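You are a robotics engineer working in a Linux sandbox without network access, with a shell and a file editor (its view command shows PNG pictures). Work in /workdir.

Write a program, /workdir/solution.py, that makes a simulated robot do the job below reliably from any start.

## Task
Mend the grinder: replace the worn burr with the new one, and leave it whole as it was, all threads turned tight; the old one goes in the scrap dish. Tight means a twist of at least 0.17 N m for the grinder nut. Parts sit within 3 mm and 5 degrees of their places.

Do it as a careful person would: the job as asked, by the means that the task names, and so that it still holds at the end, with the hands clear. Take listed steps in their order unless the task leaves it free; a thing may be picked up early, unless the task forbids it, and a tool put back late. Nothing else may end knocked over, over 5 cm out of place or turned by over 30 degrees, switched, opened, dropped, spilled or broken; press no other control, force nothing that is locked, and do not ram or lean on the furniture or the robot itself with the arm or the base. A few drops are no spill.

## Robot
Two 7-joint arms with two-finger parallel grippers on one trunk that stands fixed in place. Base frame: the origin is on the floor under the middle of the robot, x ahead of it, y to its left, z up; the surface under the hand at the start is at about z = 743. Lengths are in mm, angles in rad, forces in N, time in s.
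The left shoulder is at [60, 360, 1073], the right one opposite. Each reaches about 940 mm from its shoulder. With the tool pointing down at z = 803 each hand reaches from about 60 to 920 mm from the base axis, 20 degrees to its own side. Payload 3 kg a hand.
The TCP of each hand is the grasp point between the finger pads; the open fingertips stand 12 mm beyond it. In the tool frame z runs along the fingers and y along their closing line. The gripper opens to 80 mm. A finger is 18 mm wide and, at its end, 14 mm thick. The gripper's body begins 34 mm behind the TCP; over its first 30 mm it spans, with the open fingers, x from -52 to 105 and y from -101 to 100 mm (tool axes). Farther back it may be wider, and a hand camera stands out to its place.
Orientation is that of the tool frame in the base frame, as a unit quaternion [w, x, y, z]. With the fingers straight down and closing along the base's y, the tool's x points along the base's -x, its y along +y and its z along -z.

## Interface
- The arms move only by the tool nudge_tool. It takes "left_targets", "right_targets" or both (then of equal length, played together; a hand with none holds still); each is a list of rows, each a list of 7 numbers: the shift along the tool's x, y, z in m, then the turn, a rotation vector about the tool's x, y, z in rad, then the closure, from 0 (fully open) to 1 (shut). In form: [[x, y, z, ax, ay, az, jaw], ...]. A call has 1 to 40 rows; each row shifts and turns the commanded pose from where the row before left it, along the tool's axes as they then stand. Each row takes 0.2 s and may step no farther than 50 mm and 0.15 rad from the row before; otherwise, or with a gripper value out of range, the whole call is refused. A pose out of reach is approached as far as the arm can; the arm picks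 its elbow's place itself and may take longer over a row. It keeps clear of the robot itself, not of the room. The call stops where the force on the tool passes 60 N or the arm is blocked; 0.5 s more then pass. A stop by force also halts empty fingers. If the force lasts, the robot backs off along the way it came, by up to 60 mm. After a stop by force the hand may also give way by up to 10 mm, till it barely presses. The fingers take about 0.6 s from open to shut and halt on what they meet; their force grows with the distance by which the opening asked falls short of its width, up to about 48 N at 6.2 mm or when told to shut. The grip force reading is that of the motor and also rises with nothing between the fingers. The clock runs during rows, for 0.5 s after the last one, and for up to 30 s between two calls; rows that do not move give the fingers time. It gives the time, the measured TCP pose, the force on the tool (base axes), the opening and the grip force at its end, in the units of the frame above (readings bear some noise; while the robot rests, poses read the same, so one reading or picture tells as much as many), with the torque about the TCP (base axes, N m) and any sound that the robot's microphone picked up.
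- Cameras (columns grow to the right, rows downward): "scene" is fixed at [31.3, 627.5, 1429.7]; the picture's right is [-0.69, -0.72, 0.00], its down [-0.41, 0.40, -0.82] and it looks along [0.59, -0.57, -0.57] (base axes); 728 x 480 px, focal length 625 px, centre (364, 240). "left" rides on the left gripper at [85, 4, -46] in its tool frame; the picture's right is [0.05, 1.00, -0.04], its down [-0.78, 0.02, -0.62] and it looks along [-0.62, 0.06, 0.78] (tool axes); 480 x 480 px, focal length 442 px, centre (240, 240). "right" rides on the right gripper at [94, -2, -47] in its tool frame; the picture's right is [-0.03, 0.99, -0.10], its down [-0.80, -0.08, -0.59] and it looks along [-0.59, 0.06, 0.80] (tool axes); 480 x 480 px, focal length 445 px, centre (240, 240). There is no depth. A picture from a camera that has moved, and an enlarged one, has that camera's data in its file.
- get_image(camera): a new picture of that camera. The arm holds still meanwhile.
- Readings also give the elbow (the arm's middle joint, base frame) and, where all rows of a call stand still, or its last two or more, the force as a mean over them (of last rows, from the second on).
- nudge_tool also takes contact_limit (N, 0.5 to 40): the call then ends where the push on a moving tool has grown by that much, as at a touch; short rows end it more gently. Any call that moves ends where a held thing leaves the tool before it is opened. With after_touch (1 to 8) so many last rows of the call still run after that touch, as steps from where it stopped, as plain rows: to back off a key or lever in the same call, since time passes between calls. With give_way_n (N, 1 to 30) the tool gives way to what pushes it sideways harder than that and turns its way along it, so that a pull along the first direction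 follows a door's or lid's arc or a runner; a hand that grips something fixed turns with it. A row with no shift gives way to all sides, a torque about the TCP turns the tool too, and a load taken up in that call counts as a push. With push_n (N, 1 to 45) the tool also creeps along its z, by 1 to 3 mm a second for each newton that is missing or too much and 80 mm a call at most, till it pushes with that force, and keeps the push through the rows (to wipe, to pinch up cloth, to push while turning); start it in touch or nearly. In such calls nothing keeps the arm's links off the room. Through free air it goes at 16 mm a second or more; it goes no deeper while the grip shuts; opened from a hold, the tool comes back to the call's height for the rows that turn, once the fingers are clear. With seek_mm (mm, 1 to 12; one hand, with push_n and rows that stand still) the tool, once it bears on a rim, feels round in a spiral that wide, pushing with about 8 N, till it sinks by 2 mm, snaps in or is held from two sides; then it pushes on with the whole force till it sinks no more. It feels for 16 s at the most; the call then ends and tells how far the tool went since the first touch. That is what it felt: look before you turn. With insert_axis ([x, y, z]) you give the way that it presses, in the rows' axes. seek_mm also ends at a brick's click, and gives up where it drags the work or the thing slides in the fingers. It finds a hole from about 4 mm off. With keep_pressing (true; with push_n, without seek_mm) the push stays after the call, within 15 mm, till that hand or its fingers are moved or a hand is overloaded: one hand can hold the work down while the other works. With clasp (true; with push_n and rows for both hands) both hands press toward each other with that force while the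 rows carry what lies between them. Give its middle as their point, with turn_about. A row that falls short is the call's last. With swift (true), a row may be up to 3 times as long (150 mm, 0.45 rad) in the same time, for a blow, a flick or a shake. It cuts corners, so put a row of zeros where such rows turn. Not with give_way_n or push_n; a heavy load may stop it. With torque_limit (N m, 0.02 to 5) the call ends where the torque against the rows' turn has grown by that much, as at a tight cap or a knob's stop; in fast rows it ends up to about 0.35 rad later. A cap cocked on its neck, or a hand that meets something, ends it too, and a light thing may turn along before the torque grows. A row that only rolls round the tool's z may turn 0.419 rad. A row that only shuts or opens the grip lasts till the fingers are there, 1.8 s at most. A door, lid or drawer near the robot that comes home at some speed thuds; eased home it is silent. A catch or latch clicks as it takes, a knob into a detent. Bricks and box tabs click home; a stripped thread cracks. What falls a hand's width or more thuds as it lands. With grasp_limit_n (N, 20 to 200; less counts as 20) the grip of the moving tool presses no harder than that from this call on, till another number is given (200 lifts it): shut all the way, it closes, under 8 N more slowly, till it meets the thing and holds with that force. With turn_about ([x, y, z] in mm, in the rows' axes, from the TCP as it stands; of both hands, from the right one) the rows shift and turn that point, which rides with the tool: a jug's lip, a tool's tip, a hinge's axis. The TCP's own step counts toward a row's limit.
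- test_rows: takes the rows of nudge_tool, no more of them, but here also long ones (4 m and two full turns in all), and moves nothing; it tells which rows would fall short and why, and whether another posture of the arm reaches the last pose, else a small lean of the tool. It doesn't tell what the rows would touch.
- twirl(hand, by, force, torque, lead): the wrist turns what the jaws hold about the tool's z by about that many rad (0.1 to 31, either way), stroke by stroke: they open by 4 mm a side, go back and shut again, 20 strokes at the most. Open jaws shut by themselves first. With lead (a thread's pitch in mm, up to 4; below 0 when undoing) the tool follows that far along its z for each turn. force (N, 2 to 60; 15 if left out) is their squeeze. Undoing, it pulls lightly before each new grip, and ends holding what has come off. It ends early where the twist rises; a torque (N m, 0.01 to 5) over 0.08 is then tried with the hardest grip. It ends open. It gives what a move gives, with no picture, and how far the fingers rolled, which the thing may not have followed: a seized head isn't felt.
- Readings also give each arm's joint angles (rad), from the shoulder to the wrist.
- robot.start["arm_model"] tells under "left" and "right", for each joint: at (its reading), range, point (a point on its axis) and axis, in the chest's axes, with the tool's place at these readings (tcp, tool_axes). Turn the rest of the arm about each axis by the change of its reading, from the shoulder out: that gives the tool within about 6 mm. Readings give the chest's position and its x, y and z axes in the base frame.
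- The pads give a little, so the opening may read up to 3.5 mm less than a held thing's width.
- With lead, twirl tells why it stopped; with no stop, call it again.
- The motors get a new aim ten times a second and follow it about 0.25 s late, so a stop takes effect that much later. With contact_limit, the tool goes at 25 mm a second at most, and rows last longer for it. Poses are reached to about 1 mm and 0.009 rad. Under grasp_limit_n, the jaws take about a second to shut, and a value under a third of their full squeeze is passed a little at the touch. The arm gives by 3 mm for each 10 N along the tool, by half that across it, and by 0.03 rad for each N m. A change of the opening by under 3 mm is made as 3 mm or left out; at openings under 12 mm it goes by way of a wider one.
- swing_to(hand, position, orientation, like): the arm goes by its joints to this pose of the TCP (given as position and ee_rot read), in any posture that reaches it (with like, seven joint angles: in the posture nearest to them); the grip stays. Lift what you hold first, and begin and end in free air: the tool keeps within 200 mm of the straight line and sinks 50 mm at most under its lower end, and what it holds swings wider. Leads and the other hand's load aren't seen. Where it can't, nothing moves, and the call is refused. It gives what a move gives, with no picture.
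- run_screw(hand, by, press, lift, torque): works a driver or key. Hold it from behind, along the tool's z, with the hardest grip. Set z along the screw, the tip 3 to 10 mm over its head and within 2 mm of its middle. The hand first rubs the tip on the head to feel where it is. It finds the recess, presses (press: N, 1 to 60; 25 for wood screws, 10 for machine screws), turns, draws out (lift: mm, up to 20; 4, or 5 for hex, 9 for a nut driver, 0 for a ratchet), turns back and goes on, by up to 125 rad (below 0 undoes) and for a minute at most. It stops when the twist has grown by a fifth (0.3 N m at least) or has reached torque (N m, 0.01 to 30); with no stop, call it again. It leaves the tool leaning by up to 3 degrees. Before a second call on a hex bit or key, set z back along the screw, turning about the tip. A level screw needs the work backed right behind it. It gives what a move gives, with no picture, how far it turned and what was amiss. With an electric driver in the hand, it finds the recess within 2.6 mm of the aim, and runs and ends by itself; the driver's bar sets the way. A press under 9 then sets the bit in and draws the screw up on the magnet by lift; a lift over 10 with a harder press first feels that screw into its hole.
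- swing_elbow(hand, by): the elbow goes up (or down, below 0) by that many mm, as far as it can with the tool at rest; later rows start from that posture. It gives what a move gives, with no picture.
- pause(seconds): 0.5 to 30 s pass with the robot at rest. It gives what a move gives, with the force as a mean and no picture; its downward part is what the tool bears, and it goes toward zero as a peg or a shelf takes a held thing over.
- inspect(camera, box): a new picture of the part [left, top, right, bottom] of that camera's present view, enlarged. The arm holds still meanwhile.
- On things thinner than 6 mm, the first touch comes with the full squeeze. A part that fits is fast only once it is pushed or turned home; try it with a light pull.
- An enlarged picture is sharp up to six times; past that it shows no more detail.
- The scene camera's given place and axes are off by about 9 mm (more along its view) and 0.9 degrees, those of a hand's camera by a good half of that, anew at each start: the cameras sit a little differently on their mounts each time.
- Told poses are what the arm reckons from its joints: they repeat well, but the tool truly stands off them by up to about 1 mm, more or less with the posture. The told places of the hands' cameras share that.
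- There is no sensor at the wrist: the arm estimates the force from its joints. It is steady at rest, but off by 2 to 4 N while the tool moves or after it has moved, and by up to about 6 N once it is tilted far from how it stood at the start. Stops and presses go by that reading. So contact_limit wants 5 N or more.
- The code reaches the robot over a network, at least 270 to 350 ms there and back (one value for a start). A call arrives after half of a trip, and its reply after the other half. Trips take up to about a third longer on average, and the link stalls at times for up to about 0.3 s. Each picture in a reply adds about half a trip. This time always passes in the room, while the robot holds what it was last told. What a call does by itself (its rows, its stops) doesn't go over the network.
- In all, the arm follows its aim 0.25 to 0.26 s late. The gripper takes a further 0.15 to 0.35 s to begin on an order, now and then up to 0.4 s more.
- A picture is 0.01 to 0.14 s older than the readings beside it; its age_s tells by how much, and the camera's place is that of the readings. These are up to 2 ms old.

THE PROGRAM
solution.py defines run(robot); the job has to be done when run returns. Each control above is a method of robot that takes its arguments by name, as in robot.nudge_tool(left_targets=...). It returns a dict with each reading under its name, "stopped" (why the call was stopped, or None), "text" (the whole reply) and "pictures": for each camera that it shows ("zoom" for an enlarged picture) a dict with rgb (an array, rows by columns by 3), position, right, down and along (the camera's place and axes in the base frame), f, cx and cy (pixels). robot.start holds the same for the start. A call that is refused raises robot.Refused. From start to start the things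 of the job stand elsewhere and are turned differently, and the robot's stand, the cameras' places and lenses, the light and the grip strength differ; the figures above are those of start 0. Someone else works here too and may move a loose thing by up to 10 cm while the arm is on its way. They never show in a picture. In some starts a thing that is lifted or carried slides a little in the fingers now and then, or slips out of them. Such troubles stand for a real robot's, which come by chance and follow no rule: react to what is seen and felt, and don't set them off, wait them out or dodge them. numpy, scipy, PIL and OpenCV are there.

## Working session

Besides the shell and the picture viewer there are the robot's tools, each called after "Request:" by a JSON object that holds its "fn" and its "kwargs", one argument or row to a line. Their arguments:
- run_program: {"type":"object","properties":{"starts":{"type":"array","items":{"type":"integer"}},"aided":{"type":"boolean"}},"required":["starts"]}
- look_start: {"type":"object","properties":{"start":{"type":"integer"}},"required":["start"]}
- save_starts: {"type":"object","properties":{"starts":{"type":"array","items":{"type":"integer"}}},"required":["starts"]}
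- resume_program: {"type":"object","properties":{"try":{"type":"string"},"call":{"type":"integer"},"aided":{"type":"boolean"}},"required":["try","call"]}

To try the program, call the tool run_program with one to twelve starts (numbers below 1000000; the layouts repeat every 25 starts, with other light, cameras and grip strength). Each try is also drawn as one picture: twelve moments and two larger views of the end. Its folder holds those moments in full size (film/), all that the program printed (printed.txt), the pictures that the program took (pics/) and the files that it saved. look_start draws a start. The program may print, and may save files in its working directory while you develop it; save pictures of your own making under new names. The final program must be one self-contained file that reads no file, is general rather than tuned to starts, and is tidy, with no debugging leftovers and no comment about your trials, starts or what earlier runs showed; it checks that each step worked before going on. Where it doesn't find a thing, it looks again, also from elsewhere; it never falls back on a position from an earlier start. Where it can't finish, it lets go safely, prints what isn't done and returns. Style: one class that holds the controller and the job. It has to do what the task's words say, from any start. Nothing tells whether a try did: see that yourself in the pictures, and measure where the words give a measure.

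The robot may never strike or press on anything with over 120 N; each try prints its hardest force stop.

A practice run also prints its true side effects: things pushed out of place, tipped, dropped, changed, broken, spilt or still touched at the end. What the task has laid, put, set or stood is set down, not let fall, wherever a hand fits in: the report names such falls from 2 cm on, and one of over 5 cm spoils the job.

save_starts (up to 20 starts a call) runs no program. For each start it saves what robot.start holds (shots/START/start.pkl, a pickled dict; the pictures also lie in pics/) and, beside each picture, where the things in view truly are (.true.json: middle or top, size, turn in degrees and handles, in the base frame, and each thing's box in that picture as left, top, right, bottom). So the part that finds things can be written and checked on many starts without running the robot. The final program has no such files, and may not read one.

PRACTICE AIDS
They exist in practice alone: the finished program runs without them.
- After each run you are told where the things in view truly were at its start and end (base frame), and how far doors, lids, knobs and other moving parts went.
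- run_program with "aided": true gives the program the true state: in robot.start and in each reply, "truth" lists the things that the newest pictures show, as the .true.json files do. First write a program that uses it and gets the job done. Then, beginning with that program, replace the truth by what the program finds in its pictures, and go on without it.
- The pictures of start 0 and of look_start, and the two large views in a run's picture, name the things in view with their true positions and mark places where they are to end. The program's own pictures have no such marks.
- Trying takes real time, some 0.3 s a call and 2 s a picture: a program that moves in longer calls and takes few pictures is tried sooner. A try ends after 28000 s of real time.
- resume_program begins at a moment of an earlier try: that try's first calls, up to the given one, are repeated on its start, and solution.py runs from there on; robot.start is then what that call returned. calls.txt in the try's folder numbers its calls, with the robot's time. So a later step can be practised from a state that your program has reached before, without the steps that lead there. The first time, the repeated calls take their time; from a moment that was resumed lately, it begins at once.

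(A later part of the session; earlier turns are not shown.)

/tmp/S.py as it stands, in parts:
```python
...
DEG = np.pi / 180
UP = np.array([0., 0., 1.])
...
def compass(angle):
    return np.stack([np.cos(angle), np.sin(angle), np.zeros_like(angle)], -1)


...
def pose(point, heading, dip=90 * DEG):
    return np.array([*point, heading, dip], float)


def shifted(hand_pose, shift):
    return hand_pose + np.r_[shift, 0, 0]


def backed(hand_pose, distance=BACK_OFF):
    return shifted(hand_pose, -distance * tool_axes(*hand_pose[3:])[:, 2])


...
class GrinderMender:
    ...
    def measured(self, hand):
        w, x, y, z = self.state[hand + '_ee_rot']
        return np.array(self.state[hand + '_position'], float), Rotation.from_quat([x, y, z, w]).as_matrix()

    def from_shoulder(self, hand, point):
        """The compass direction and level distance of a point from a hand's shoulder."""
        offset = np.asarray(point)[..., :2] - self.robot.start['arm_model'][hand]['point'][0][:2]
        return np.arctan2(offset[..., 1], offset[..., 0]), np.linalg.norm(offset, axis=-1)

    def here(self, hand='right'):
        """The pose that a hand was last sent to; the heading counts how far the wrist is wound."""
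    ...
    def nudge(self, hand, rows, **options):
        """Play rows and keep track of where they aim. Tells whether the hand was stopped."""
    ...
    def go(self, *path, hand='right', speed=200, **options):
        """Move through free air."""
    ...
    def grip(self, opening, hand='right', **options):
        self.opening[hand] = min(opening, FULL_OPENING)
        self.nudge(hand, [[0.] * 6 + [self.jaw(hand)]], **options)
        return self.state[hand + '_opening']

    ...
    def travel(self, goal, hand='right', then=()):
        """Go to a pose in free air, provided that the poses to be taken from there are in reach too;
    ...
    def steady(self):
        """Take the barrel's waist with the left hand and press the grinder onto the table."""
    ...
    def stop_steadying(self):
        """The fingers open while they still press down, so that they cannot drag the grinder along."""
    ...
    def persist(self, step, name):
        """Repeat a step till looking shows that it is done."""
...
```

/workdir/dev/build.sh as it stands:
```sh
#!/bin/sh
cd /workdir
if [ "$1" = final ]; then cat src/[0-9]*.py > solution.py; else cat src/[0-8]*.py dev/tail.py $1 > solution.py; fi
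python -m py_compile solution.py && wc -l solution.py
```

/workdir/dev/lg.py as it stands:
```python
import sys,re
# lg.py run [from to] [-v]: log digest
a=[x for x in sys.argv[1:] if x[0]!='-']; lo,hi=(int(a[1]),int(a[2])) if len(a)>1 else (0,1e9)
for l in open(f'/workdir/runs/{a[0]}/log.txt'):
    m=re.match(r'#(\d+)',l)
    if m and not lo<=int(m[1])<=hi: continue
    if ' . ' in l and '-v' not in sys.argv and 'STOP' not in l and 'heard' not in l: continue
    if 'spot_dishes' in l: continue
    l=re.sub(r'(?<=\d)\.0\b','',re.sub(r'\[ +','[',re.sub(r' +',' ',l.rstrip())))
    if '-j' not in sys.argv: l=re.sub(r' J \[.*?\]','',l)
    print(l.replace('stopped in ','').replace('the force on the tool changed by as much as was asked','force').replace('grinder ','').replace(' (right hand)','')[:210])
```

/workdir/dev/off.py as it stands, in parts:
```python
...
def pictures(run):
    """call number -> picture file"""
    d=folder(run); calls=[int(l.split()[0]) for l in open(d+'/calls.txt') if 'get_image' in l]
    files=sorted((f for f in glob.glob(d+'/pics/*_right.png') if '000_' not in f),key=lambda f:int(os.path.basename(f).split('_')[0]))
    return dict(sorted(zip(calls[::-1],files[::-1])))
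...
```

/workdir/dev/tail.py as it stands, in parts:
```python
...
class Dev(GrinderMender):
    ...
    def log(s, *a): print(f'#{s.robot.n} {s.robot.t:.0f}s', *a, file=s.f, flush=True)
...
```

```bash
cd /workdir && cat dev/show.py | head -20; cat > dev/pp.py <<'E'
from off import *
ims=[]
for a in sys.argv[1:]:
    r,n=a.split('#'); P=pictures(r); k=min(P,key=lambda k:abs(k-int(n))); im=cv2.imread(P[k]); cv2.putText(im,f'{r[-3:]}#{k}',(5,20),0,.6,(0,255,255),2); ims.append(cv2.resize(im,(400,400),interpolation=cv2.INTER_AREA))
while len(ims)%3: ims.append(ims[0]*0)
cv2.imwrite('/workdir/pics/pp.png',np.vstack([np.hstack(ims[i:i+3]) for i in range(0,len(ims),3)]))
E
python dev/pp.py 036_start91#176 036_start91#216 036_start91#224 036_start85#143 036_start91#65 036_start79#184; python dev/lg.py 036_start85 138 160 | cut -c1-150; python dev/lg.py 036_start91 186 252 | grep spot | cut -c1-100
```

```text
import sys,pickle,cv2,numpy as np
def sheet(ims,cols,size=None,labels=None):
    out=[]
    for k,im in enumerate(ims):
        if im.ndim==2: im=cv2.cvtColor(im,cv2.COLOR_GRAY2BGR)
        if size:
            z=size/max(im.shape[:2]); im=cv2.resize(im,None,fx=z,fy=z,interpolation=cv2.INTER_AREA if z<1 else cv2.INTER_CUBIC)
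        im=im.copy()
        if labels: cv2.putText(im,str(labels[k]),(3,14),0,.45,(0,255,255),1)
        out.append(im)
    h=max(i.shape[0] for i in out); w=max(i.shape[1] for i in out)
    W=np.zeros((h*((len(out)+cols-1)//cols),w*cols,3),np.uint8)
    for k,im in enumerate(out): W[k//cols*h:k//cols*h+im.shape[0],k%cols*w:k%cols*w+im.shape[1]]=im
    return W
if __name__=='__main__':
    d=pickle.load(open(sys.argv[1],'rb')); idx=eval(sys.argv[2]); L=d['log']
    cv2.imwrite('/tmp/m.png',sheet([cv2.imdecode(L[i]['pic']['rgb'],1) for i in idx],int(sys.argv[3]),int(sys.argv[4]),[f"{i} {L[i]['tag']}" for i in idx]))
#138 380s TRUE barrel [545, -329, 859] tilt 0 yaw -111
#139 383s TRUE barrel [549, -369, 843] tilt 1 yaw -115
#140 387s TRUE barrel [550, -370, 793] tilt 0 yaw -115
#141 389s TRUE barrel [542, -367, 793] tilt 0 yaw -115
#142 391s TRUE barrel [515, -435, 805] tilt 0 yaw -115
#142 391s set_down ->
#142 391s lay_aside barrel -> False
#142 391s == lay_aside barrel
#143 391s spot False 0.07 barrel [550 -370 792.5] tilt 0 err [35 65 -12.5] truetilt 0
#145 396s TRUE barrel [478, -353, 793] tilt 0 yaw -82
#146 396s spot True 0.7 foot [501.5 30.6 824.6] tilt 0 err [-0.5 -0.4 -0.4] truetilt 0 | worn burr [502.1 30.3 775.6] tilt 0 err [-0.9 -0.7 -0.4] true
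#146 396s find_stack ->
#155 413s confirm barrel -> barrel [476.7 -353.8 792.7] tilt 0 err [-1.3 -0.8 -0.3] truetilt 0
#155 413s hunt barrel ->
#155 413s find barrel -> barrel [476.7 -353.8 792.7] tilt 0 err [-1.3 -0.8 -0.3] truetilt 0
#155 413s lay_aside barrel -> True
#155 413s == scrap worn burr
#192 512s spot True 0.87 worn burr [581.5 -312.9 746.5] tilt 1 err [-0.5 0.1 0.5] truetilt 0
#194 514s spot False 0.05 worn burr [581.5 -312.9 746.5] tilt 1 err [50.5 65.1 0.5] truetilt 0
#203 537s spot False 0.03 worn burr [581.5 -312.9 746.5] tilt 1 err [50.5 65.1 0.5] truetilt 0
#206 541s spot True 0.6 foot [715.5 -10.1 812.9] tilt 0 err [-0.5 -0.1 -1.1] truetilt 0
#227 582s spot True 0.87 worn burr [529.8 -377.7 746.7] tilt 1 err [-1.2 0.3 0.7] truetilt 0
#229 584s spot True 0.87 worn burr [529.7 -377.6 746.7] tilt 1 err [-1.3 0.4 0.7] truetilt 0
#252 678s spot True 0.88 worn burr [746.1 133.1 749.8] tilt 0 err [-0.9 -0.9 -0.2] truetilt 0
```

View /workdir/pics/pp.png

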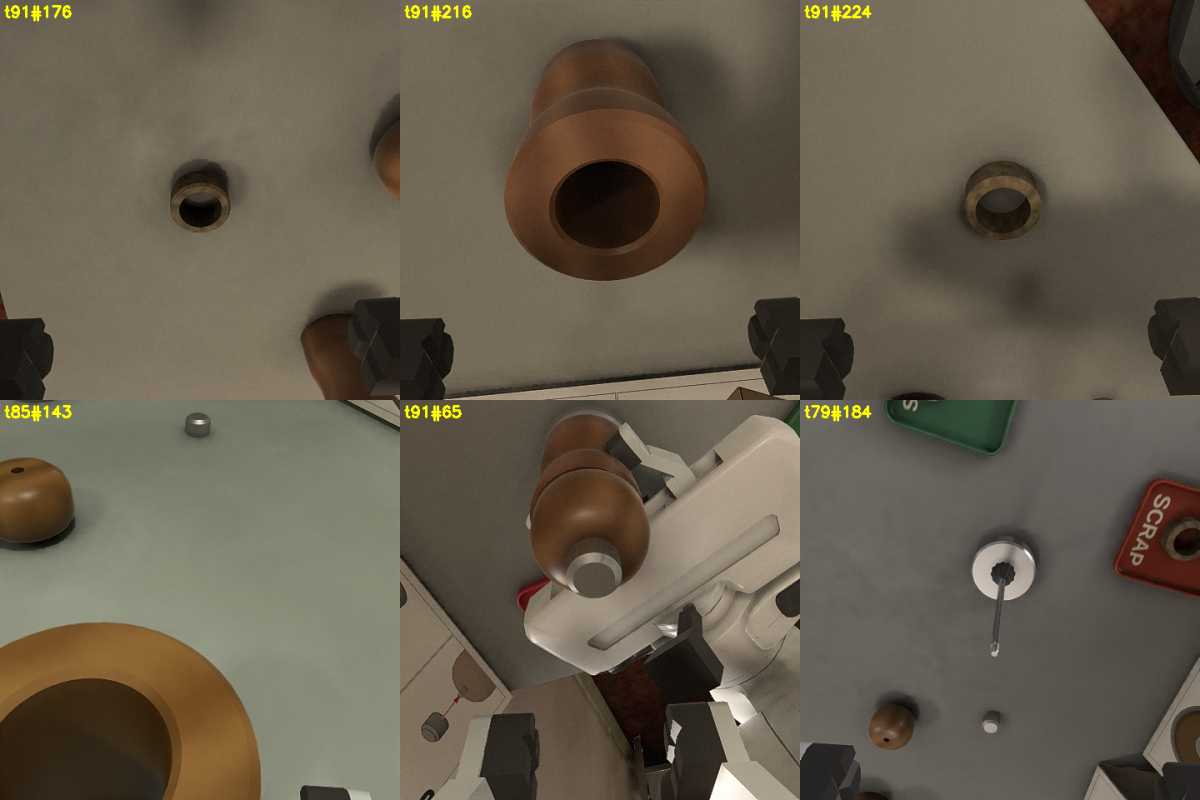

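```bash
cd /workdir; python dev/lg.py 036_start85 130 146 -v | cut -c1-170; ls dev; cat dev/x_drop.py
```

```text
#130 346s spot True 0.85 foot [501.6 30.5 824.6] tilt 0 err [-0.4 -0.5 -0.4] truetilt 0 | worn burr [501.6 30.5 775.6] tilt 0
#131 348s . close_on>go r 2 [512.7 -20.2 83.2] [101 10] e [-0 -0.1 0.2] F [2.2 -3.6 -6.1] Tz 0.19 op 71
#132 351s . close_on>creep r 14 [501.8 30.6 73.9] [101 10] e [-0.8 0.7 -0.2] F [0.1 -4.2 -2.9] Tz 0.02 op 71
#133 353s . close_on>grip r 1 [502 30.5 74.1] [101 10] e [-0.6 0.6 0] F [0.3 -4.1 -3.7] Tz 0.04 op 51.8
#133 353s pick barrel -> True
#134 358s TRUE barrel [502, 30, 1003] tilt 0 yaw -82
#134 358s . lift_off>go r 16 [502.1 29.9 264.1] [101 10] e [-0.5 -0 0.6] F [2.1 -2.9 -8] Tz 0.03 op 51.8
#136 363s TRUE barrel [508, -18, 996] tilt 0 yaw -86
#136 363s . follow>go r 2 [508.4 -18.5 257.1] [98 10] e [0.2 -0.2 -0.1] F [2.6 -4.4 -6.3] Tz 0.21 op 51.8
#137 372s TRUE barrel [526, -171, 923] tilt 0 yaw -98
#137 372s . follow>go r 40 [526 -170.7 183.8] [85 10] e [-0.4 -0.4 -0.9] F [0 -3.5 -5.5] Tz 0.06 op 51.5
#138 380s TRUE barrel [545, -329, 859] tilt 0 yaw -111
#138 380s . follow>go r 40 [545.1 -329.2 119.9] [72 10] e [-0.4 0.3 -1.8] F [1.3 -5.4 -6.2] Tz 0.41 op 51.5
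#139 383s TRUE barrel [549, -369, 843] tilt 1 yaw -115
#139 383s . follow>go r 10 [549.4 -368.4 104.1] [69 10] e [-0.8 0.9 -1.9] F [0.5 -2.9 -4.6] Tz 0.1 op 51.5
#140 387s TRUE barrel [550, -370, 793] tilt 0 yaw -115
#140 387s . set_down>creep r 14 [549.9 -369.9 54.1] [69 10] e [-0.4 -0.5 2.1] F [-2.1 -4.7 -0.1] Tz 0.37 op 51.5
#141 389s TRUE barrel [542, -367, 793] tilt 0 yaw -115
#141 389s . let_go>grip r 1 [550 -369.9 54] [69 10] e [-0.3 -0.5 2] F [-1.2 -4.9 -4] Tz 0.36 op 70.7
#142 391s TRUE barrel [515, -435, 805] tilt 0 yaw -115
#142 391s . let_go>go r 6 [523.4 -438.9 65.5] [69 10] e [-0.2 -0.6 0.4] F [1 -4 -6.6] Tz 0.28 op 70.7
#142 391s set_down ->
#142 391s lay_aside barrel -> False
#142 391s == lay_aside barrel
#143 391s spot False 0.07 barrel [550 -370 792.5] tilt 0 err [35 65 -12.5] truetilt 0
#145 396s TRUE barrel [478, -353, 793] tilt 0 yaw -82
#145 396s . follow>go r 15 [449 69.4 290.7] [141 85] e [-0.2 1.4 -2.5] F [0 -2.4 -1.7] Tz -0.1 op 79.7
#146 396s spot True 0.7 foot [501.5 30.6 824.6] tilt 0 err [-0.5 -0.4 -0.4] truetilt 0 | worn burr [502.1 30.3 775.6] tilt 0 err [-0.9 -0.7 -0.4] truetilt 0
#146 396s find_stack ->
arm.py
arm2.py
arm3.py
arm4.py
arm5.py
arm6.py
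base.py
build.sh
cal.py
conf.py
drift.py
ends.py
fake.py
felt.py
fl.py
fp.py
k1.py
keep.sh
lg.py
lint.py
m1.py
maps.py
mont.py
nutz.py
odd.py
off.py
p1.py
p2.py
pp.py
prof.py
reach.py
sec.py
show.py
slides.py
sub.py
t1.py
t2.py
t3.py
tail.py
tints.py
tw.py
x_drop.py
x_flip.py
x_seek.py
x_stick.py
x_survey.py
x_twist.py

def RESUME(m):
    f = m.robot.T['grinder foot']['centre']; key = min(FEET, key=lambda k: np.hypot(FEET[k][0] - f[0], FEET[k][1] - f[1]))
    plan = list(PLAN.get(key, [])); count = {}; nudge = m.nudge
    def dropping(h, rows, **o):
        who = [f.name for f in traceback.extract_stack()]
        if m.held and h == 'right' and 'travel' in who and len(rows) > 6:
            n = m.held.name; count[n] = count.get(n, 0) + 1
            for p in plan:
                if p[:2] == (n, count[n]):
                    k = int(p[2] * (len(rows) - 4)); jaw = 1 - (m.width(m.held.kind) + 7) / 80; m.log('DROP', n)
                    m.robot.nudge_tool(right_targets=rows[:k] + [r[:6] + [jaw] for r in rows[k:k + 4]])
                    for r in rows[:k + 4]:
                        at, axes = m.aim[h]; m.aim[h] = (at + 1000 * axes @ r[:3], axes @ rotation(r[3:6]))
                    return nudge(h, [[0.] * 6 + [1.]])
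        return nudge(h, rows, **o)
    m.nudge = dropping; m.mend()
FEET = {0: [401.0, 61.0], 1: [500.0, -80.0], 2: [584.0, -170.0], 3: [531.0, -129.0], 4: [585.0, -84.0], 5: [433.0, 46.0], 6: [764.0, -15.0], 7: [477.0, 57.0], 8: [435.0, -60.0], 9: [658.0, -89.0], 10: [501.0, 32.0], 11: [514.0, -139.0], 12: [513.0, 28.0], 13: [347.0, -161.0], 14: [713.0, -97.0], 15: [579.0, 74.0], 16: [714.0, -8.0], 17: [554.0, -223.0], 18: [505.0, -95.0], 19: [533.0, -114.0], 20: [587.0, -62.0], 21: [598.0, -31.0], 22: [560.0, 25.0], 23: [458.0, -43.0], 24: [534.0, -74.0]}
PLAN = {0: [('nut', 1, .6)], 1: [('head', 1, .5)], 2: [('barrel', 1, .5)], 3: [('nut', 2, .3)], 5: [('new burr', 1, .6)], 6: [('head', 2, .5)], 8: [('nut', 1, .3), ('head', 2, .3)], 9: [('worn burr', 1, .6)], 14: [('barrel', 2, .5)], 15: [('new burr', 1, .3), ('nut', 1, .7)]}
```

```bash
cd /workdir && cat > dev/x_stick2.py <<'E'

def RESUME(m):
    for s in [(m.prepare, 'new burr'), (m.lay_aside, 'nut'), (m.lay_aside, 'head'), (m.lay_aside, 'barrel')]: m.persist(*s)
    out = open('res.txt', 'w'); rng = np.random.default_rng(int(m.table * 100)); T = m.robot.T
    def where(): return np.array(T['grinder barrel']['centre'], float)
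    home = where(); h0 = m.from_shoulder('right', home)[0] + 60 * DEG
    def still(op, n=1): return [[0.] * 6 + [1 - op / 80]] * n
    m.opening['right'] = 80
    m.travel(backed(pose([*home[:2], m.table + 55], h0, 10 * DEG)))
    for k in range(110):
        if T['grinder barrel']['tilt'] > 5: print('tipped', k); break
        cond = 'ABCDF'[k % 5]; c = where(); h = h0 + rng.uniform(-16, 16) * DEG
        g = pose([*c[:2], m.table + m.scale * (80 if cond == 'B' else 55) + rng.uniform(-1, 1)], h, (30 if cond == 'F' else 10) * DEG)
        g = shifted(g, compass(h) * rng.uniform(-1, 1)); rel = (T['grinder barrel']['yaw'] - h / DEG) % 360
        m.opening['right'] = 80; m.go(backed(g, 45), g, speed=90)
        w = m.grip(0, grasp_limit_n=22 if cond == 'C' else 200)
        g2 = g.copy(); g2[:2] += np.clip(home[:2] - c[:2], -15, 15); g2[3] += rng.uniform(-8, 8) * DEG
        m.go(shifted(g, UP * 10), shifted(g2, UP * 10), shifted(g2, UP * 2), shifted(g2, -UP * 1.5), speed=50)
        c = where(); side = compass(g2[3] + 90 * DEG)
        if cond == 'D': m.nudge('right', still(0, 5), grasp_limit_n=20)
        w2 = m.state['right_opening']
        m.grip(w + 20); d = (where() - c) @ side; notes = []
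        for _ in range(6):
            if abs((where() - c) @ side) < 4: break
            fix = rng.choice(['regrip', 'pitch', 'yaw', 'light'])
            if fix == 'regrip': m.grip(0, grasp_limit_n=200)
            elif fix == 'light': m.grip(0, grasp_limit_n=20)
            else:
                e = np.array([0, 0, 0, 0, 12 * DEG] if fix == 'pitch' else [0, 0, 0, 15 * DEG, 0]); a = m.here()
                m.go(shifted(a, -UP * 3) + e, a - 0.4 * e, a, speed=40); m.grip(w + 3)
            c = where(); m.grip(w + 20); notes.append(f'{fix}:{(where() - c) @ side:.0f}')
        c = where(); m.go(backed(m.here(), 45), speed=70)
        print(k, cond, f'{rel:.0f}', w, w2, f'{d:.0f}', f'{np.linalg.norm(where() - c):.0f}', *notes, file=out, flush=True)
E
dev/build.sh dev/x_stick2.py
```

```text
1569 solution.py
```

Request:
{"fn": "run_program", "kwargs": {
  "starts": [85,63,69,73],
  "aided": true
}}

```text
start 85: the program ran to its end; ended at 1561 s after 759 calls; force stops 0; side effects: none; picture: runs/037_start85/film.png
truly, at the start (base frame, mm): grinder foot middle [501.0, 32.0, 825.0], turned -81.0 degrees; burr middle [401.0, 138.0, 760.0], turned -119.0 degrees; grinder barrel middle [501.0, 32.0, 813.0], turned -81.0 degrees; grinder head middle [501.0, 32.0, 873.0], turned -81.0 degrees; grinder nut middle [501.0, 32.0, 903.0], turned -163.0 degrees; mill scrap top [558.0, 224.0, 750.0], turned 105.0 degrees; scrap dish middle [558.0, 224.0, 752.0], turned 105.0 degrees; spares dish middle [424.0, 132.0, 752.0], turned -66.0 degrees
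truly, at the end (base frame, mm): grinder barrel middle [546.0, -360.0, 793.0], turned -81.0 degrees; grinder head middle [581.0, -190.0, 767.0], turned -95.0 degrees; grinder nut middle [671.0, -70.0, 754.0], turned -111.0 degrees; mill scrap top [558.0, 224.0, 750.0], turned 105.0 degrees

start 63: the program ran to its end; ended at 657 s after 280 calls; force stops 0; side effects: none; picture: runs/037_start63/film.png
truly, at the start (base frame, mm): grinder foot middle [347.0, -161.0, 828.0], turned -85.0 degrees; burr middle [385.0, 0.0, 761.0], turned 37.0 degrees; grinder barrel middle [347.0, -161.0, 816.0], turned -85.0 degrees; grinder head middle [347.0, -161.0, 877.0], turned -85.0 degrees; grinder nut middle [347.0, -161.0, 906.0], turned -85.0 degrees; mill scrap top [520.0, -149.0, 752.0], turned -133.0 degrees; spares dish middle [372.0, -7.0, 754.0], turned -98.0 degrees; scrap dish middle [520.0, -149.0, 754.0], turned -133.0 degrees; box leaflet middle [772.0, -620.0, 885.0], turned -95.0 degrees; grinder leaflet middle [809.0, -186.0, 885.0], turned -95.0 degrees
truly, at the end (base frame, mm): grinder foot middle [346.0, -161.0, 828.0], turned -85.0 degrees; burr middle [385.0, 0.0, 761.0], turned 37.0 degrees; grinder barrel middle [588.0, -282.0, 795.0], turned -109.0 degrees; mill scrap top [520.0, -149.0, 752.0], turned -133.0 degrees; scrap dish middle [520.0, -149.0, 754.0], turned -133.0 degrees; grinder leaflet middle [809.0, -186.0, 885.0], turned -95.0 degrees; spares dish middle [372.0, -7.0, 754.0], turned -98.0 degrees; box leaflet middle [772.0, -620.0, 885.0], turned -95.0 degrees
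lution.py", line 1566, in RESUME
    m.go(shifted(a, -UP * 3) + e, a - 0.4 * e, a, speed=40); m.grip(w + 3)
    ~~~~^^^^^^^^^^^^^^^^^^^^^^^^^^^^^^^^^^^^^^^^^^^^^^^^^^^
  File "solution.py", line 274, in go
    if self.nudge(hand, rows[first:first + 40], **options):
       ~~~~~~~~~~^^^^^^^^^^^^^^^^^^^^^^^^^^^^^^^^^^^^^^^^^
  File "solution.py", line 1495, in nudge
    try: return super().nudge(h, rows, **o)
                ~~~~~~~~~~~~~^^^^^^^^^^^^^^
  File "solution.py", line 267, in nudge
    raise LookupError('an arm brushed against something')
LookupError: an arm brushed against something

start 69: the program ran to its end; ended at 1602 s after 759 calls; force stops 0; side effects: none; picture: runs/037_start69/film.png
truly, at the start (base frame, mm): grinder foot middle [533.0, -114.0, 811.0], turned -109.0 degrees; burr middle [479.0, 107.0, 745.0], turned 32.0 degrees; grinder barrel middle [533.0, -114.0, 799.0], turned -109.0 degrees; grinder head middle [533.0, -114.0, 860.0], turned -109.0 degrees; grinder nut middle [533.0, -114.0, 889.0], turned -109.0 degrees; mill scrap top [645.0, -18.0, 736.0], turned -94.0 degrees; spares dish middle [466.0, 115.0, 738.0], turned -102.0 degrees; scrap dish middle [645.0, -18.0, 738.0], turned -94.0 degrees
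truly, at the end (base frame, mm): grinder foot middle [534.0, -116.0, 811.0], turned -110.0 degrees; burr middle [479.0, 107.0, 745.0], turned 32.0 degrees; grinder barrel middle [558.0, -516.0, 779.0], turned -95.0 degrees; grinder head middle [521.0, -370.0, 753.0], turned -119.0 degrees; grinder nut middle [670.0, -250.0, 740.0], turned -153.0 degrees; worn burr middle [534.0, -116.0, 762.0], turned -110.0 degrees; mill scrap top [645.0, -18.0, 736.0], turned -94.0 degrees; box leaflet middle [892.0, -498.0, 869.0], turned -96.0 degrees
Trying again: the head slipped out of the fingers.

start 73: the program ran to its end; ended at 1472 s after 720 calls; force stops 0; side effects: none; picture: runs/037_start73/film.png
truly, at the start (base frame, mm): grinder foot middle [458.0, -43.0, 828.0], turned -161.0 degrees; burr middle [395.0, 99.0, 762.0], turned -57.0 degrees; grinder barrel middle [458.0, -43.0, 816.0], turned -161.0 degrees; grinder head middle [458.0, -43.0, 876.0], turned -161.0 degrees; grinder nut middle [458.0, -43.0, 904.0], turned -161.0 degrees; mill scrap top [632.0, 58.0, 753.0], turned -11.0 degrees
truly, at the end (base frame, mm): grinder foot middle [458.0, -44.0, 828.0], turned -160.0 degrees; burr middle [395.0, 99.0, 762.0], turned -57.0 degrees; grinder barrel middle [676.0, -276.0, 796.0], turned -116.0 degrees; grinder head middle [521.0, -280.0, 770.0], turned -177.0 degrees; worn burr middle [458.0, -44.0, 779.0], turned -160.0 degrees; mill scrap top [632.0, 58.0, 753.0], turned -11.0 degrees; box leaflet middle [949.0, -379.0, 875.0], turned -78.0 degrees; scrap dish middle [632.0, 58.0, 755.0], turned -11.0 degrees; grinder leaflet middle [848.0, 60.0, 875.0], turned -80.0 degrees
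```

```bash
cd /workdir && wc -l runs/037_*/res.txt; for f in runs/037_*/res.txt; do echo $f; head -5 $f | paste -s; awk '$6>2||$6<-2||$7>2' $f; done; python dev/lg.py 037_start63 274 281 -v | cut -c1-200 | head -14
```

```text
  23 runs/037_start63/res.txt
 110 runs/037_start69/res.txt
 110 runs/037_start73/res.txt
 110 runs/037_start85/res.txt
 353 total
runs/037_start63/res.txt
0 A 186 51.9 51.9 0 0	1 B 193 57.6 57.6 0 0	2 C 192 51.7 51.7 0 0	3 D 165 51.3 51.5 1 0	4 F 170 51.9 51.9 0 0
5 A 182 52.4 52.4 -9 0 yaw:0
15 A 196 51.0 51.0 9 0 regrip:10 regrip:9 light:1
runs/037_start69/res.txt
0 A 171 51.5 51.5 1 0	1 B 164 57.4 57.4 0 0	2 C 163 51.7 51.7 0 0	3 D 174 52.2 52.2 0 0	4 F 167 52.2 52.2 0 0
10 A 146 52.5 52.3 10 0 regrip:0
13 D 170 51.5 51.7 9 0 pitch:0
23 D 182 52.3 52.5 -10 0 light:0
30 A 212 52.3 52.3 10 0 light:0
33 D 213 52.2 52.3 -3 0
37 C 201 52.2 52.0 5 0 yaw:0
72 C 229 51.5 51.4 4 0
runs/037_start73/res.txt
0 A 131 50.3 50.3 0 0	1 B 105 56.4 56.4 0 0	2 C 118 51.9 51.9 0 0	3 D 108 50.3 50.6 1 0	4 F 112 51.1 51.0 0 0
runs/037_start85/res.txt
0 A 182 51.5 51.5 0 0	1 B 174 57.7 57.7 0 0	2 C 192 51.1 51.1 0 0	3 D 180 51.8 51.8 0 0	4 F 191 51.5 51.5 0 0
10 A 176 51.5 51.5 10 0 light:0
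30 A 219 51.1 51.1 -10 0 yaw:0
37 C 224 50.5 50.5 -10 0 yaw:0
42 C 207 51.8 51.8 10 0 light:0
48 D 191 50.8 51.1 -9 0 yaw:0
53 D 182 51.8 51.8 11 0 regrip:0
60 A 179 51.8 51.8 -9 0 light:0
68 D 208 51.8 51.8 -9 0 light:-10 regrip:6 pitch:0
75 A 207 51.8 51.8 10 0 pitch:0
88 D 215 51.5 51.5 -10 0 regrip:-9 yaw:0
95 A 213 51.5 51.5 9 0 pitch:0
100 A 222 50.5 50.5 -9 0 pitch:0
108 D 219 51.5 51.5 -10 0 yaw:1
#274 645s . RESUME>go r 4 [554.2 -317.7 61.6] [55 10] e [-0.8 -0.3 -1.5] F [-3.6 1.2 -1.2] Tz -0.26 op 72.2
#275 646s . RESUME>go r 4 [581.2 -279.7 54.7] [54 10] e [0.3 0.3 0.6] F [-4.2 0.7 -0.1] Tz -0.3 op 80.1
#276 648s . RESUME>grip r 1 [581.4 -280 54.9] [54 10] e [0.4 -0.1 0.6] F [-3.3 0.6 1.1] Tz -0.26 op 51.5
#277 650s . RESUME>go r 4 [580.9 -280.7 54.5] [62 10] e [0.9 0.3 1.9] F [-2.8 0.5 3.7] Tz -0.11 op 51.5
#278 652s . run>RESUME r 5 [580.7 -280.8 54.4] [61 10] e [-0.2 -0.1 -0.1] F [-2.4 0.6 4.2] Tz -0.09 op 51.7
#279 654s TRUE barrel [589, -285, 795] tilt 0 yaw -109
#279 654s . RESUME>grip r 1 [580.7 -280.7 54.5] [61 10] e [-0.2 0 0] F [-2.8 0.1 -1.3] Tz -0.12 op 71.5
#280 657s TRUE barrel [588, -282, 795] tilt 0 yaw -109
#280 657s TRUE head [499, -497, 769] tilt 0 yaw -127
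#280 657s . RESUME>go r 6 [579.7 -280.4 50.8] [61 10] e [-1.2 0.3 -3.7] F [-2.5 0.8 -0.3] Tz -0.19 op 71.5 the right wrist leant on something, up to 41 N hardest press of base, trunk or arm so far: 37
#280 657s Traceback (most recent call last):
 File "solution.py", line 1531, in run
 if 'RESUME' in globals(): RESUME(m)
 ~~~~~~^^^
```

```bash
cd /workdir; cat dev/slides.py; cat dev/x_stick.py | head -40; python dev/lg.py 037_start73 163 176 -v | cut -c1-150
```

```text
import sys,re; sys.path.insert(0,'/workdir/dev')
from off import S,np
for run in sys.argv[1:]:
    L=open(f'/workdir/runs/{run}/log.txt').read().split('\n'); table=float(re.search(r'table (\S+)',[l for l in L if ' END ' in l][0])[1])
    T={}; ref={}; out=[]; n=0
    for l in L:
        m=re.search(r'TRUE (.*?) \[(.*?)\] tilt (\S+)',l)
        if m: T[m[1]]=(np.array(eval(m[2])),float(m[3]))
        elif ' . ' in l and l.split()[4]=='r':
            g=re.findall(r'\[(.*?)\]',l); p=np.array(g[0].split(),float)+[0,0,table]; h,d=np.array(g[1].split(),float)*S.DEG
            if 'grip>grip' in l: ref={}
            for k,(c,t) in T.items():
                o=(c-p)@S.tool_axes(h,d)
                if 'lift_off' in l or 'travel' in l or 'creep' in l:
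                    if k not in ref and np.linalg.norm(o)<45: ref[k]=o; n+=1; (abs(o[0])>2.5 and d>1.5) and out.append(f"{l.split()[0]} {k[-6:]} first {o.round()}")
                    elif k in ref and np.linalg.norm(o-ref[k])>2.6: out.append(f"{l.split()[0]} {l.split()[3][:8]} {k[-6:]} {(o-ref[k]).round().astype(int)} t{t:.0f}"); ref[k]=o
            T={}
    print(run[9:],n,*out[:6],sep=' | ')

def by_truth(m):
    T = m.robot.T; f = T['grinder foot']
    m.scale = f['size'][2] / 160.8; m.table = f['centre'][2] - f['size'][2] / 2
    m.things = {p.kind: p for p in m.whole_grinder(np.array([*f['centre'][:2], m.table]))}
def RESUME(m):
    by_truth(m); T = m.robot.T
    m.go(REST['left'], hand='left')
    m.go(pose([450, -420, 1130], m.here()[3]))
    b = m.things['barrel']; heading = m.from_shoulder('left', b.base)[0] - 62 * DEG
    m.travel(backed(pose(b.base + UP * 55, heading, 3 * DEG), 90), 'left')
    for level, limit in [(55, 200), (52, 200), (58, 200), (49, 200), (61, 200), (46, 200), (43, 200), (40, 200), (65, 200), (70, 200), (76, 200), (82, 200), (55, 30), (52, 30), (55, 200)]:
        c0 = np.array(T['grinder barrel']['centre'], float)
        hold = pose([*c0[:2], b.base[2] + level * m.scale], heading, 3 * DEG)
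        m.creep(hold, hand='left', limit=15)
        o1 = m.grip(0, 'left', grasp_limit_n=limit); z1 = m.measured('left')[0][2]
        f0 = m.state['left_ft_force'][2]
        m.nudge('left', m.rows('left', [shifted(m.here('left'), -UP * 10)], 2, 0.05))
        o2 = m.state['left_opening']; z2 = m.measured('left')[0][2]; f1 = m.state['left_ft_force'][2]
        m.nudge('left', m.rows('left', [np.r_[m.here('left')[:2], z2, hold[3:]]], 3, 0.05))
        c1 = np.array(T['grinder barrel']['centre'], float)
        m.grip(80, 'left')
        c2 = np.array(T['grinder barrel']['centre'], float)
        m.log('RES', level, limit, 'open', round(o1 / m.scale, 1), round(o2 / m.scale, 1), 'slid', round(z2 - z1, 1), 'F', round(f1 - f0, 1), 'drag', c2 - c1, T['grinder barrel']['tilt'])
    m.grip(0, 'left')
    try:
        m.nudge('left', [[0.] * 6 + [1.]] * 8, push_n=24, insert_axis=[-1, 0, 0.05], keep_pressing=True)
        m.log('RES keep', m.state['text'][-900:])
        m.nudge('right', m.roll(1, 80), torque_limit=0.02)
        m.log('RES after stop', m.state['stopped'], m.state['left_ft_force'])
        r = m.robot.pause(seconds=2); m.log('RES', r['left_ft_force'], r['left_position'])
        m.grip(80, 'left')
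        m.log('RES', m.state['left_ft_force'], m.state['left_position'])
    except m.robot.Refused as e: m.log('RES refused', e)
#163 421s . RESUME>go r 4 [650.4 -320.9 59.8] [64 10] e [-0.6 0 0] F [-2.2 0.6 -0.3] Tz -0.35 op 71.9
#164 423s . RESUME>go r 5 [670.1 -281.4 53.3] [74 10] e [0 -0.7 -0.6] F [-2.2 -1.4 1.4] Tz -0.13 op 79.9
#165 425s . RESUME>grip r 1 [669.9 -281.3 53.5] [74 10] e [-0.2 -0.3 -0.1] F [-2.2 -1.6 1.4] Tz -0.14 op 50.3
#166 427s TRUE barrel [672, -280, 796] tilt 0 yaw 179
#166 427s . RESUME>go r 5 [671.5 -280.4 53.3] [71 10] e [0.4 0.3 0.9] F [-0.9 -0.2 4.1] Tz -0.14 op 50.3
#167 429s . run>RESUME r 5 [671.6 -280.5 53.3] [71 10] e [0.3 0.1 0.5] F [-1.9 -0.1 4.5] Tz -0.1 op 50.6
#168 430s . RESUME>grip r 1 [671.1 -280.8 51.6] [71 10] e [-0.2 -0.2 -1.2] F [-0.8 0.3 0.9] Tz -0.37 op 70.6
#169 432s . RESUME>go r 4 [655.8 -322.7 59.8] [71 10] e [-1.2 -0.2 -0.9] F [-1.7 1.8 1.2] Tz -0.34 op 70.6
#170 434s TRUE barrel [674, -273, 796] tilt 0 yaw 177
#170 434s . RESUME>go r 6 [671.5 -280 53] [67 30] e [0.3 -0.5 -0.8] F [-3.3 -0.4 0.9] Tz -0.16 op 79.6
#171 436s . RESUME>grip r 1 [671.4 -279.7 53.7] [67 30] e [0.1 0 0.2] F [-2.4 -0.3 0.9] Tz -0.28 op 51.1
#172 438s TRUE barrel [676, -273, 796] tilt 1 yaw 171
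#172 438s . RESUME>go r 5 [671.9 -280 53.9] [61 30] e [0.8 0.5 1.7] F [-2 0.1 5.6] Tz -0.02 op 51
#173 439s . RESUME>grip r 1 [672.1 -280.5 52.4] [61 30] e [0.2 -0.5 -1.5] F [-1.3 0 2.1] Tz -0.15 op 71
#174 441s . RESUME>go r 4 [652.5 -314 74] [61 30] e [-0.5 0.1 -2.4] F [-0.1 2.1 1.1] Tz 0.06 op 71
#175 443s . RESUME>go r 6 [675.9 -273.9 54.4] [57 10] e [0.4 -0.1 0.6] F [-3.2 0 0.6] Tz -0.37 op 80
#176 445s . RESUME>grip r 1 [675.7 -273.9 54.4] [57 10] e [0.1 -0.1 0.3] F [-3.3 -0.3 0.2] Tz -0.37 op 51.1
```

```bash
cd /workdir && cat > dev/x_stick3.py <<'E'

def RESUME(m):
    m.persist(m.prepare, 'new burr')
    out = open('res.txt', 'w'); rng = np.random.default_rng(int(m.table * 100)); T = m.robot.T
    def where(): return np.array(T['grinder barrel']['centre'], float)
    m.steady(); h0 = m.steadying[3]; m.grip(60, 'left'); m.aim['left'] = m.measured('left'); m.grip(80, 'left')
    for k in range(60):
        cond = ['L0', 'L4', 'L7'][k % 3]; c = where(); h = h0 + rng.uniform(-12, 12) * DEG
        g = shifted(pose([*c[:2], m.table + m.scale * 76], h, 3 * DEG), compass(h) * (rng.uniform(-1, 1) - int(cond[1])))
        m.go(backed(g, 15), g, hand='left', speed=60)
        w = m.grip(0, 'left'); down = (-UP @ m.aim['left'][1]).round(3).tolist()
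        m.nudge('left', [[0.] * 6 + [1.]] * 10, push_n=24, insert_axis=down, keep_pressing=True)
        c1 = where(); side = compass(h + 90 * DEG); w2 = m.state['left_opening']; z = m.measured('left')[0][2] - g[2]; t = T['grinder barrel']['tilt']
        m.grip(w2 + 8, 'left'); m.aim['left'] = m.measured('left'); m.grip(80, 'left')
        print(k, cond, f'{(c1 - c) @ compass(h):.0f}/{z:.0f}/{t}', w, w2, f'{(where() - c1) @ side:.0f}', 0, file=out, flush=True)
        m.go(backed(m.here('left'), 25), hand='left', speed=70)
    m.stop_steadying()
    for s in [(m.lay_aside, 'nut'), (m.lay_aside, 'head'), (m.lay_aside, 'barrel')]: m.persist(*s)
    home = where(); h0 = m.from_shoulder('right', home)[0] + 60 * DEG
    m.opening['right'] = 80
    m.travel(backed(pose([*home[:2], m.table + 55], h0, 10 * DEG)))
    for k in range(80):
        if T['grinder barrel']['tilt'] > 5: print('tipped', k); break
        cond = ['B0', 'G4', 'G7', 'H0'][k % 4]; c = where(); h = h0 + rng.uniform(-16, 16) * DEG
        g = pose([*c[:2], m.table + m.scale * (80 if cond == 'B0' else 55) + rng.uniform(-1, 1)], h, (20 if cond == 'H0' else 10) * DEG)
        g = shifted(g, compass(h) * (rng.uniform(-1, 1) - int(cond[1])))
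        m.opening['right'] = 80; m.go(backed(g, 45), g, speed=90)
        w = m.grip(0)
        g2 = g.copy(); g2[:2] += np.clip(home[:2] - c[:2], -15, 15); g2[3] += rng.uniform(-8, 8) * DEG
        m.go(shifted(g, UP * 15), shifted(g2, UP * 15), speed=50); t = T['grinder barrel']['tilt']; slid = (where() - c - g2[:3] + g[:3]) @ compass(h)
        m.go(shifted(g2, UP * 2), shifted(g2, -UP * 1.5), speed=50)
        c = where(); side = compass(g2[3] + 90 * DEG); w2 = m.state['right_opening']
        m.grip(w + 20); d = (where() - c) @ side
        if abs(d) > 4: a = m.here(); m.go(shifted(a, -UP * 2) + [0, 0, 0, 15 * DEG, 0], a, speed=40)
        c = where(); m.go(backed(m.here(), 45), speed=70)
        print(k, cond, f'{slid:.0f}/{t}', w, w2, f'{d:.0f}', f'{np.linalg.norm(where() - c):.0f}', file=out, flush=True)
E
dev/build.sh dev/x_stick3.py
```

```text
1572 solution.py
```

Request:
{"fn": "run_program", "kwargs": {
  "starts": [85,63,69,61],
  "aided": true
}}

```text
start 85: the program ran to its end; ended at 1946 s after 1013 calls; force stops 0; side effects: none; picture: runs/038_start85/film.png
truly, at the start (base frame, mm): grinder foot middle [501.0, 32.0, 825.0], turned -81.0 degrees; burr middle [401.0, 138.0, 760.0], turned -119.0 degrees; grinder barrel middle [501.0, 32.0, 813.0], turned -81.0 degrees; grinder head middle [501.0, 32.0, 873.0], turned -81.0 degrees; grinder nut middle [501.0, 32.0, 903.0], turned -163.0 degrees; mill scrap top [558.0, 224.0, 750.0], turned 105.0 degrees; scrap dish middle [558.0, 224.0, 752.0], turned 105.0 degrees; spares dish middle [424.0, 132.0, 752.0], turned -66.0 degrees
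truly, at the end (base frame, mm): grinder foot middle [525.0, 24.0, 825.0], turned -87.0 degrees; grinder barrel middle [611.0, -367.0, 793.0], turned -110.0 degrees; grinder nut middle [671.0, -99.0, 754.0], turned -124.0 degrees; worn burr middle [526.0, 24.0, 776.0], turned -84.0 degrees; mill scrap top [558.0, 224.0, 750.0], turned 105.0 degrees; box leaflet middle [950.0, -203.0, 884.0], turned -78.0 degrees

start 63: the program ran to its end; ended at 1977 s after 1028 calls; force stops 0; side effects: none; picture: runs/038_start63/film.png
truly, at the start (base frame, mm): grinder foot middle [347.0, -161.0, 828.0], turned -85.0 degrees; burr middle [385.0, 0.0, 761.0], turned 37.0 degrees; grinder barrel middle [347.0, -161.0, 816.0], turned -85.0 degrees; grinder head middle [347.0, -161.0, 877.0], turned -85.0 degrees; grinder nut middle [347.0, -161.0, 906.0], turned -85.0 degrees; mill scrap top [520.0, -149.0, 752.0], turned -133.0 degrees; spares dish middle [372.0, -7.0, 754.0], turned -98.0 degrees; scrap dish middle [520.0, -149.0, 754.0], turned -133.0 degrees; box leaflet middle [772.0, -620.0, 885.0], turned -95.0 degrees; grinder leaflet middle [809.0, -186.0, 885.0], turned -95.0 degrees
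truly, at the end (base frame, mm): grinder foot middle [348.0, -211.0, 828.0], turned -91.0 degrees; burr middle [385.0, 0.0, 761.0], turned 37.0 degrees; grinder barrel middle [433.0, -609.0, 795.0], turned 148.0 degrees; grinder head middle [491.0, -460.0, 769.0], turned -121.0 degrees; grinder nut middle [520.0, -339.0, 756.0], turned -42.0 degrees; worn burr middle [348.0, -211.0, 778.0], turned -91.0 degrees; mill scrap top [520.0, -149.0, 752.0], turned -133.0 degrees; box leaflet middle [772.0, -620.0, 885.0], turned -95.0 degrees

start 69: the program ran to its end; ended at 2026 s after 1026 calls; force stops 0; side effects: none; picture: runs/038_start69/film.png
truly, at the start (base frame, mm): grinder foot middle [533.0, -114.0, 811.0], turned -109.0 degrees; burr middle [479.0, 107.0, 745.0], turned 32.0 degrees; grinder barrel middle [533.0, -114.0, 799.0], turned -109.0 degrees; grinder head middle [533.0, -114.0, 860.0], turned -109.0 degrees; grinder nut middle [533.0, -114.0, 889.0], turned -109.0 degrees; mill scrap top [645.0, -18.0, 736.0], turned -94.0 degrees; spares dish middle [466.0, 115.0, 738.0], turned -102.0 degrees; scrap dish middle [645.0, -18.0, 738.0], turned -94.0 degrees
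truly, at the end (base frame, mm): grinder foot middle [586.0, -150.0, 811.0], turned -121.0 degrees; burr middle [479.0, 107.0, 745.0], turned 32.0 degrees; grinder barrel middle [554.0, -550.0, 779.0], turned 174.0 degrees; grinder head middle [582.0, -400.0, 753.0], turned -138.0 degrees; grinder nut middle [731.0, -280.0, 740.0], turned -173.0 degrees; worn burr middle [586.0, -149.0, 762.0], turned -122.0 degrees; mill scrap top [645.0, -18.0, 736.0], turned -94.0 degrees; box leaflet middle [892.0, -498.0, 869.0], turned -96.0 degrees

start 61: the program ran to its end; ended at 2039 s after 1042 calls; force stops 0; side effects: none; picture: runs/038_start61/film.png
truly, at the start (base frame, mm): grinder foot middle [514.0, -139.0, 813.0], turned -116.0 degrees; burr middle [384.0, -16.0, 744.0], turned -72.0 degrees; grinder barrel middle [514.0, -139.0, 801.0], turned -116.0 degrees; grinder head middle [514.0, -139.0, 864.0], turned -116.0 degrees; grinder nut middle [514.0, -139.0, 895.0], turned 177.0 degrees; mill scrap top [552.0, 15.0, 734.0], turned -97.0 degrees; spares dish middle [412.0, -21.0, 736.0], turned -107.0 degrees
truly, at the end (base frame, mm): grinder foot middle [533.0, -192.0, 813.0], turned -123.0 degrees; burr middle [384.0, -16.0, 744.0], turned -72.0 degrees; grinder barrel middle [707.0, -486.0, 779.0], turned -173.0 degrees; grinder head middle [552.0, -430.0, 752.0], turned -145.0 degrees; grinder nut middle [703.0, -339.0, 739.0], turned -79.0 degrees; worn burr middle [533.0, -193.0, 761.0], turned -129.0 degrees; mill scrap top [552.0, 15.0, 734.0], turned -97.0 degrees; box leaflet middle [942.0, -469.0, 858.0], turned -86.0 degrees
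Trying again: the nut slipped out of the fingers.
```

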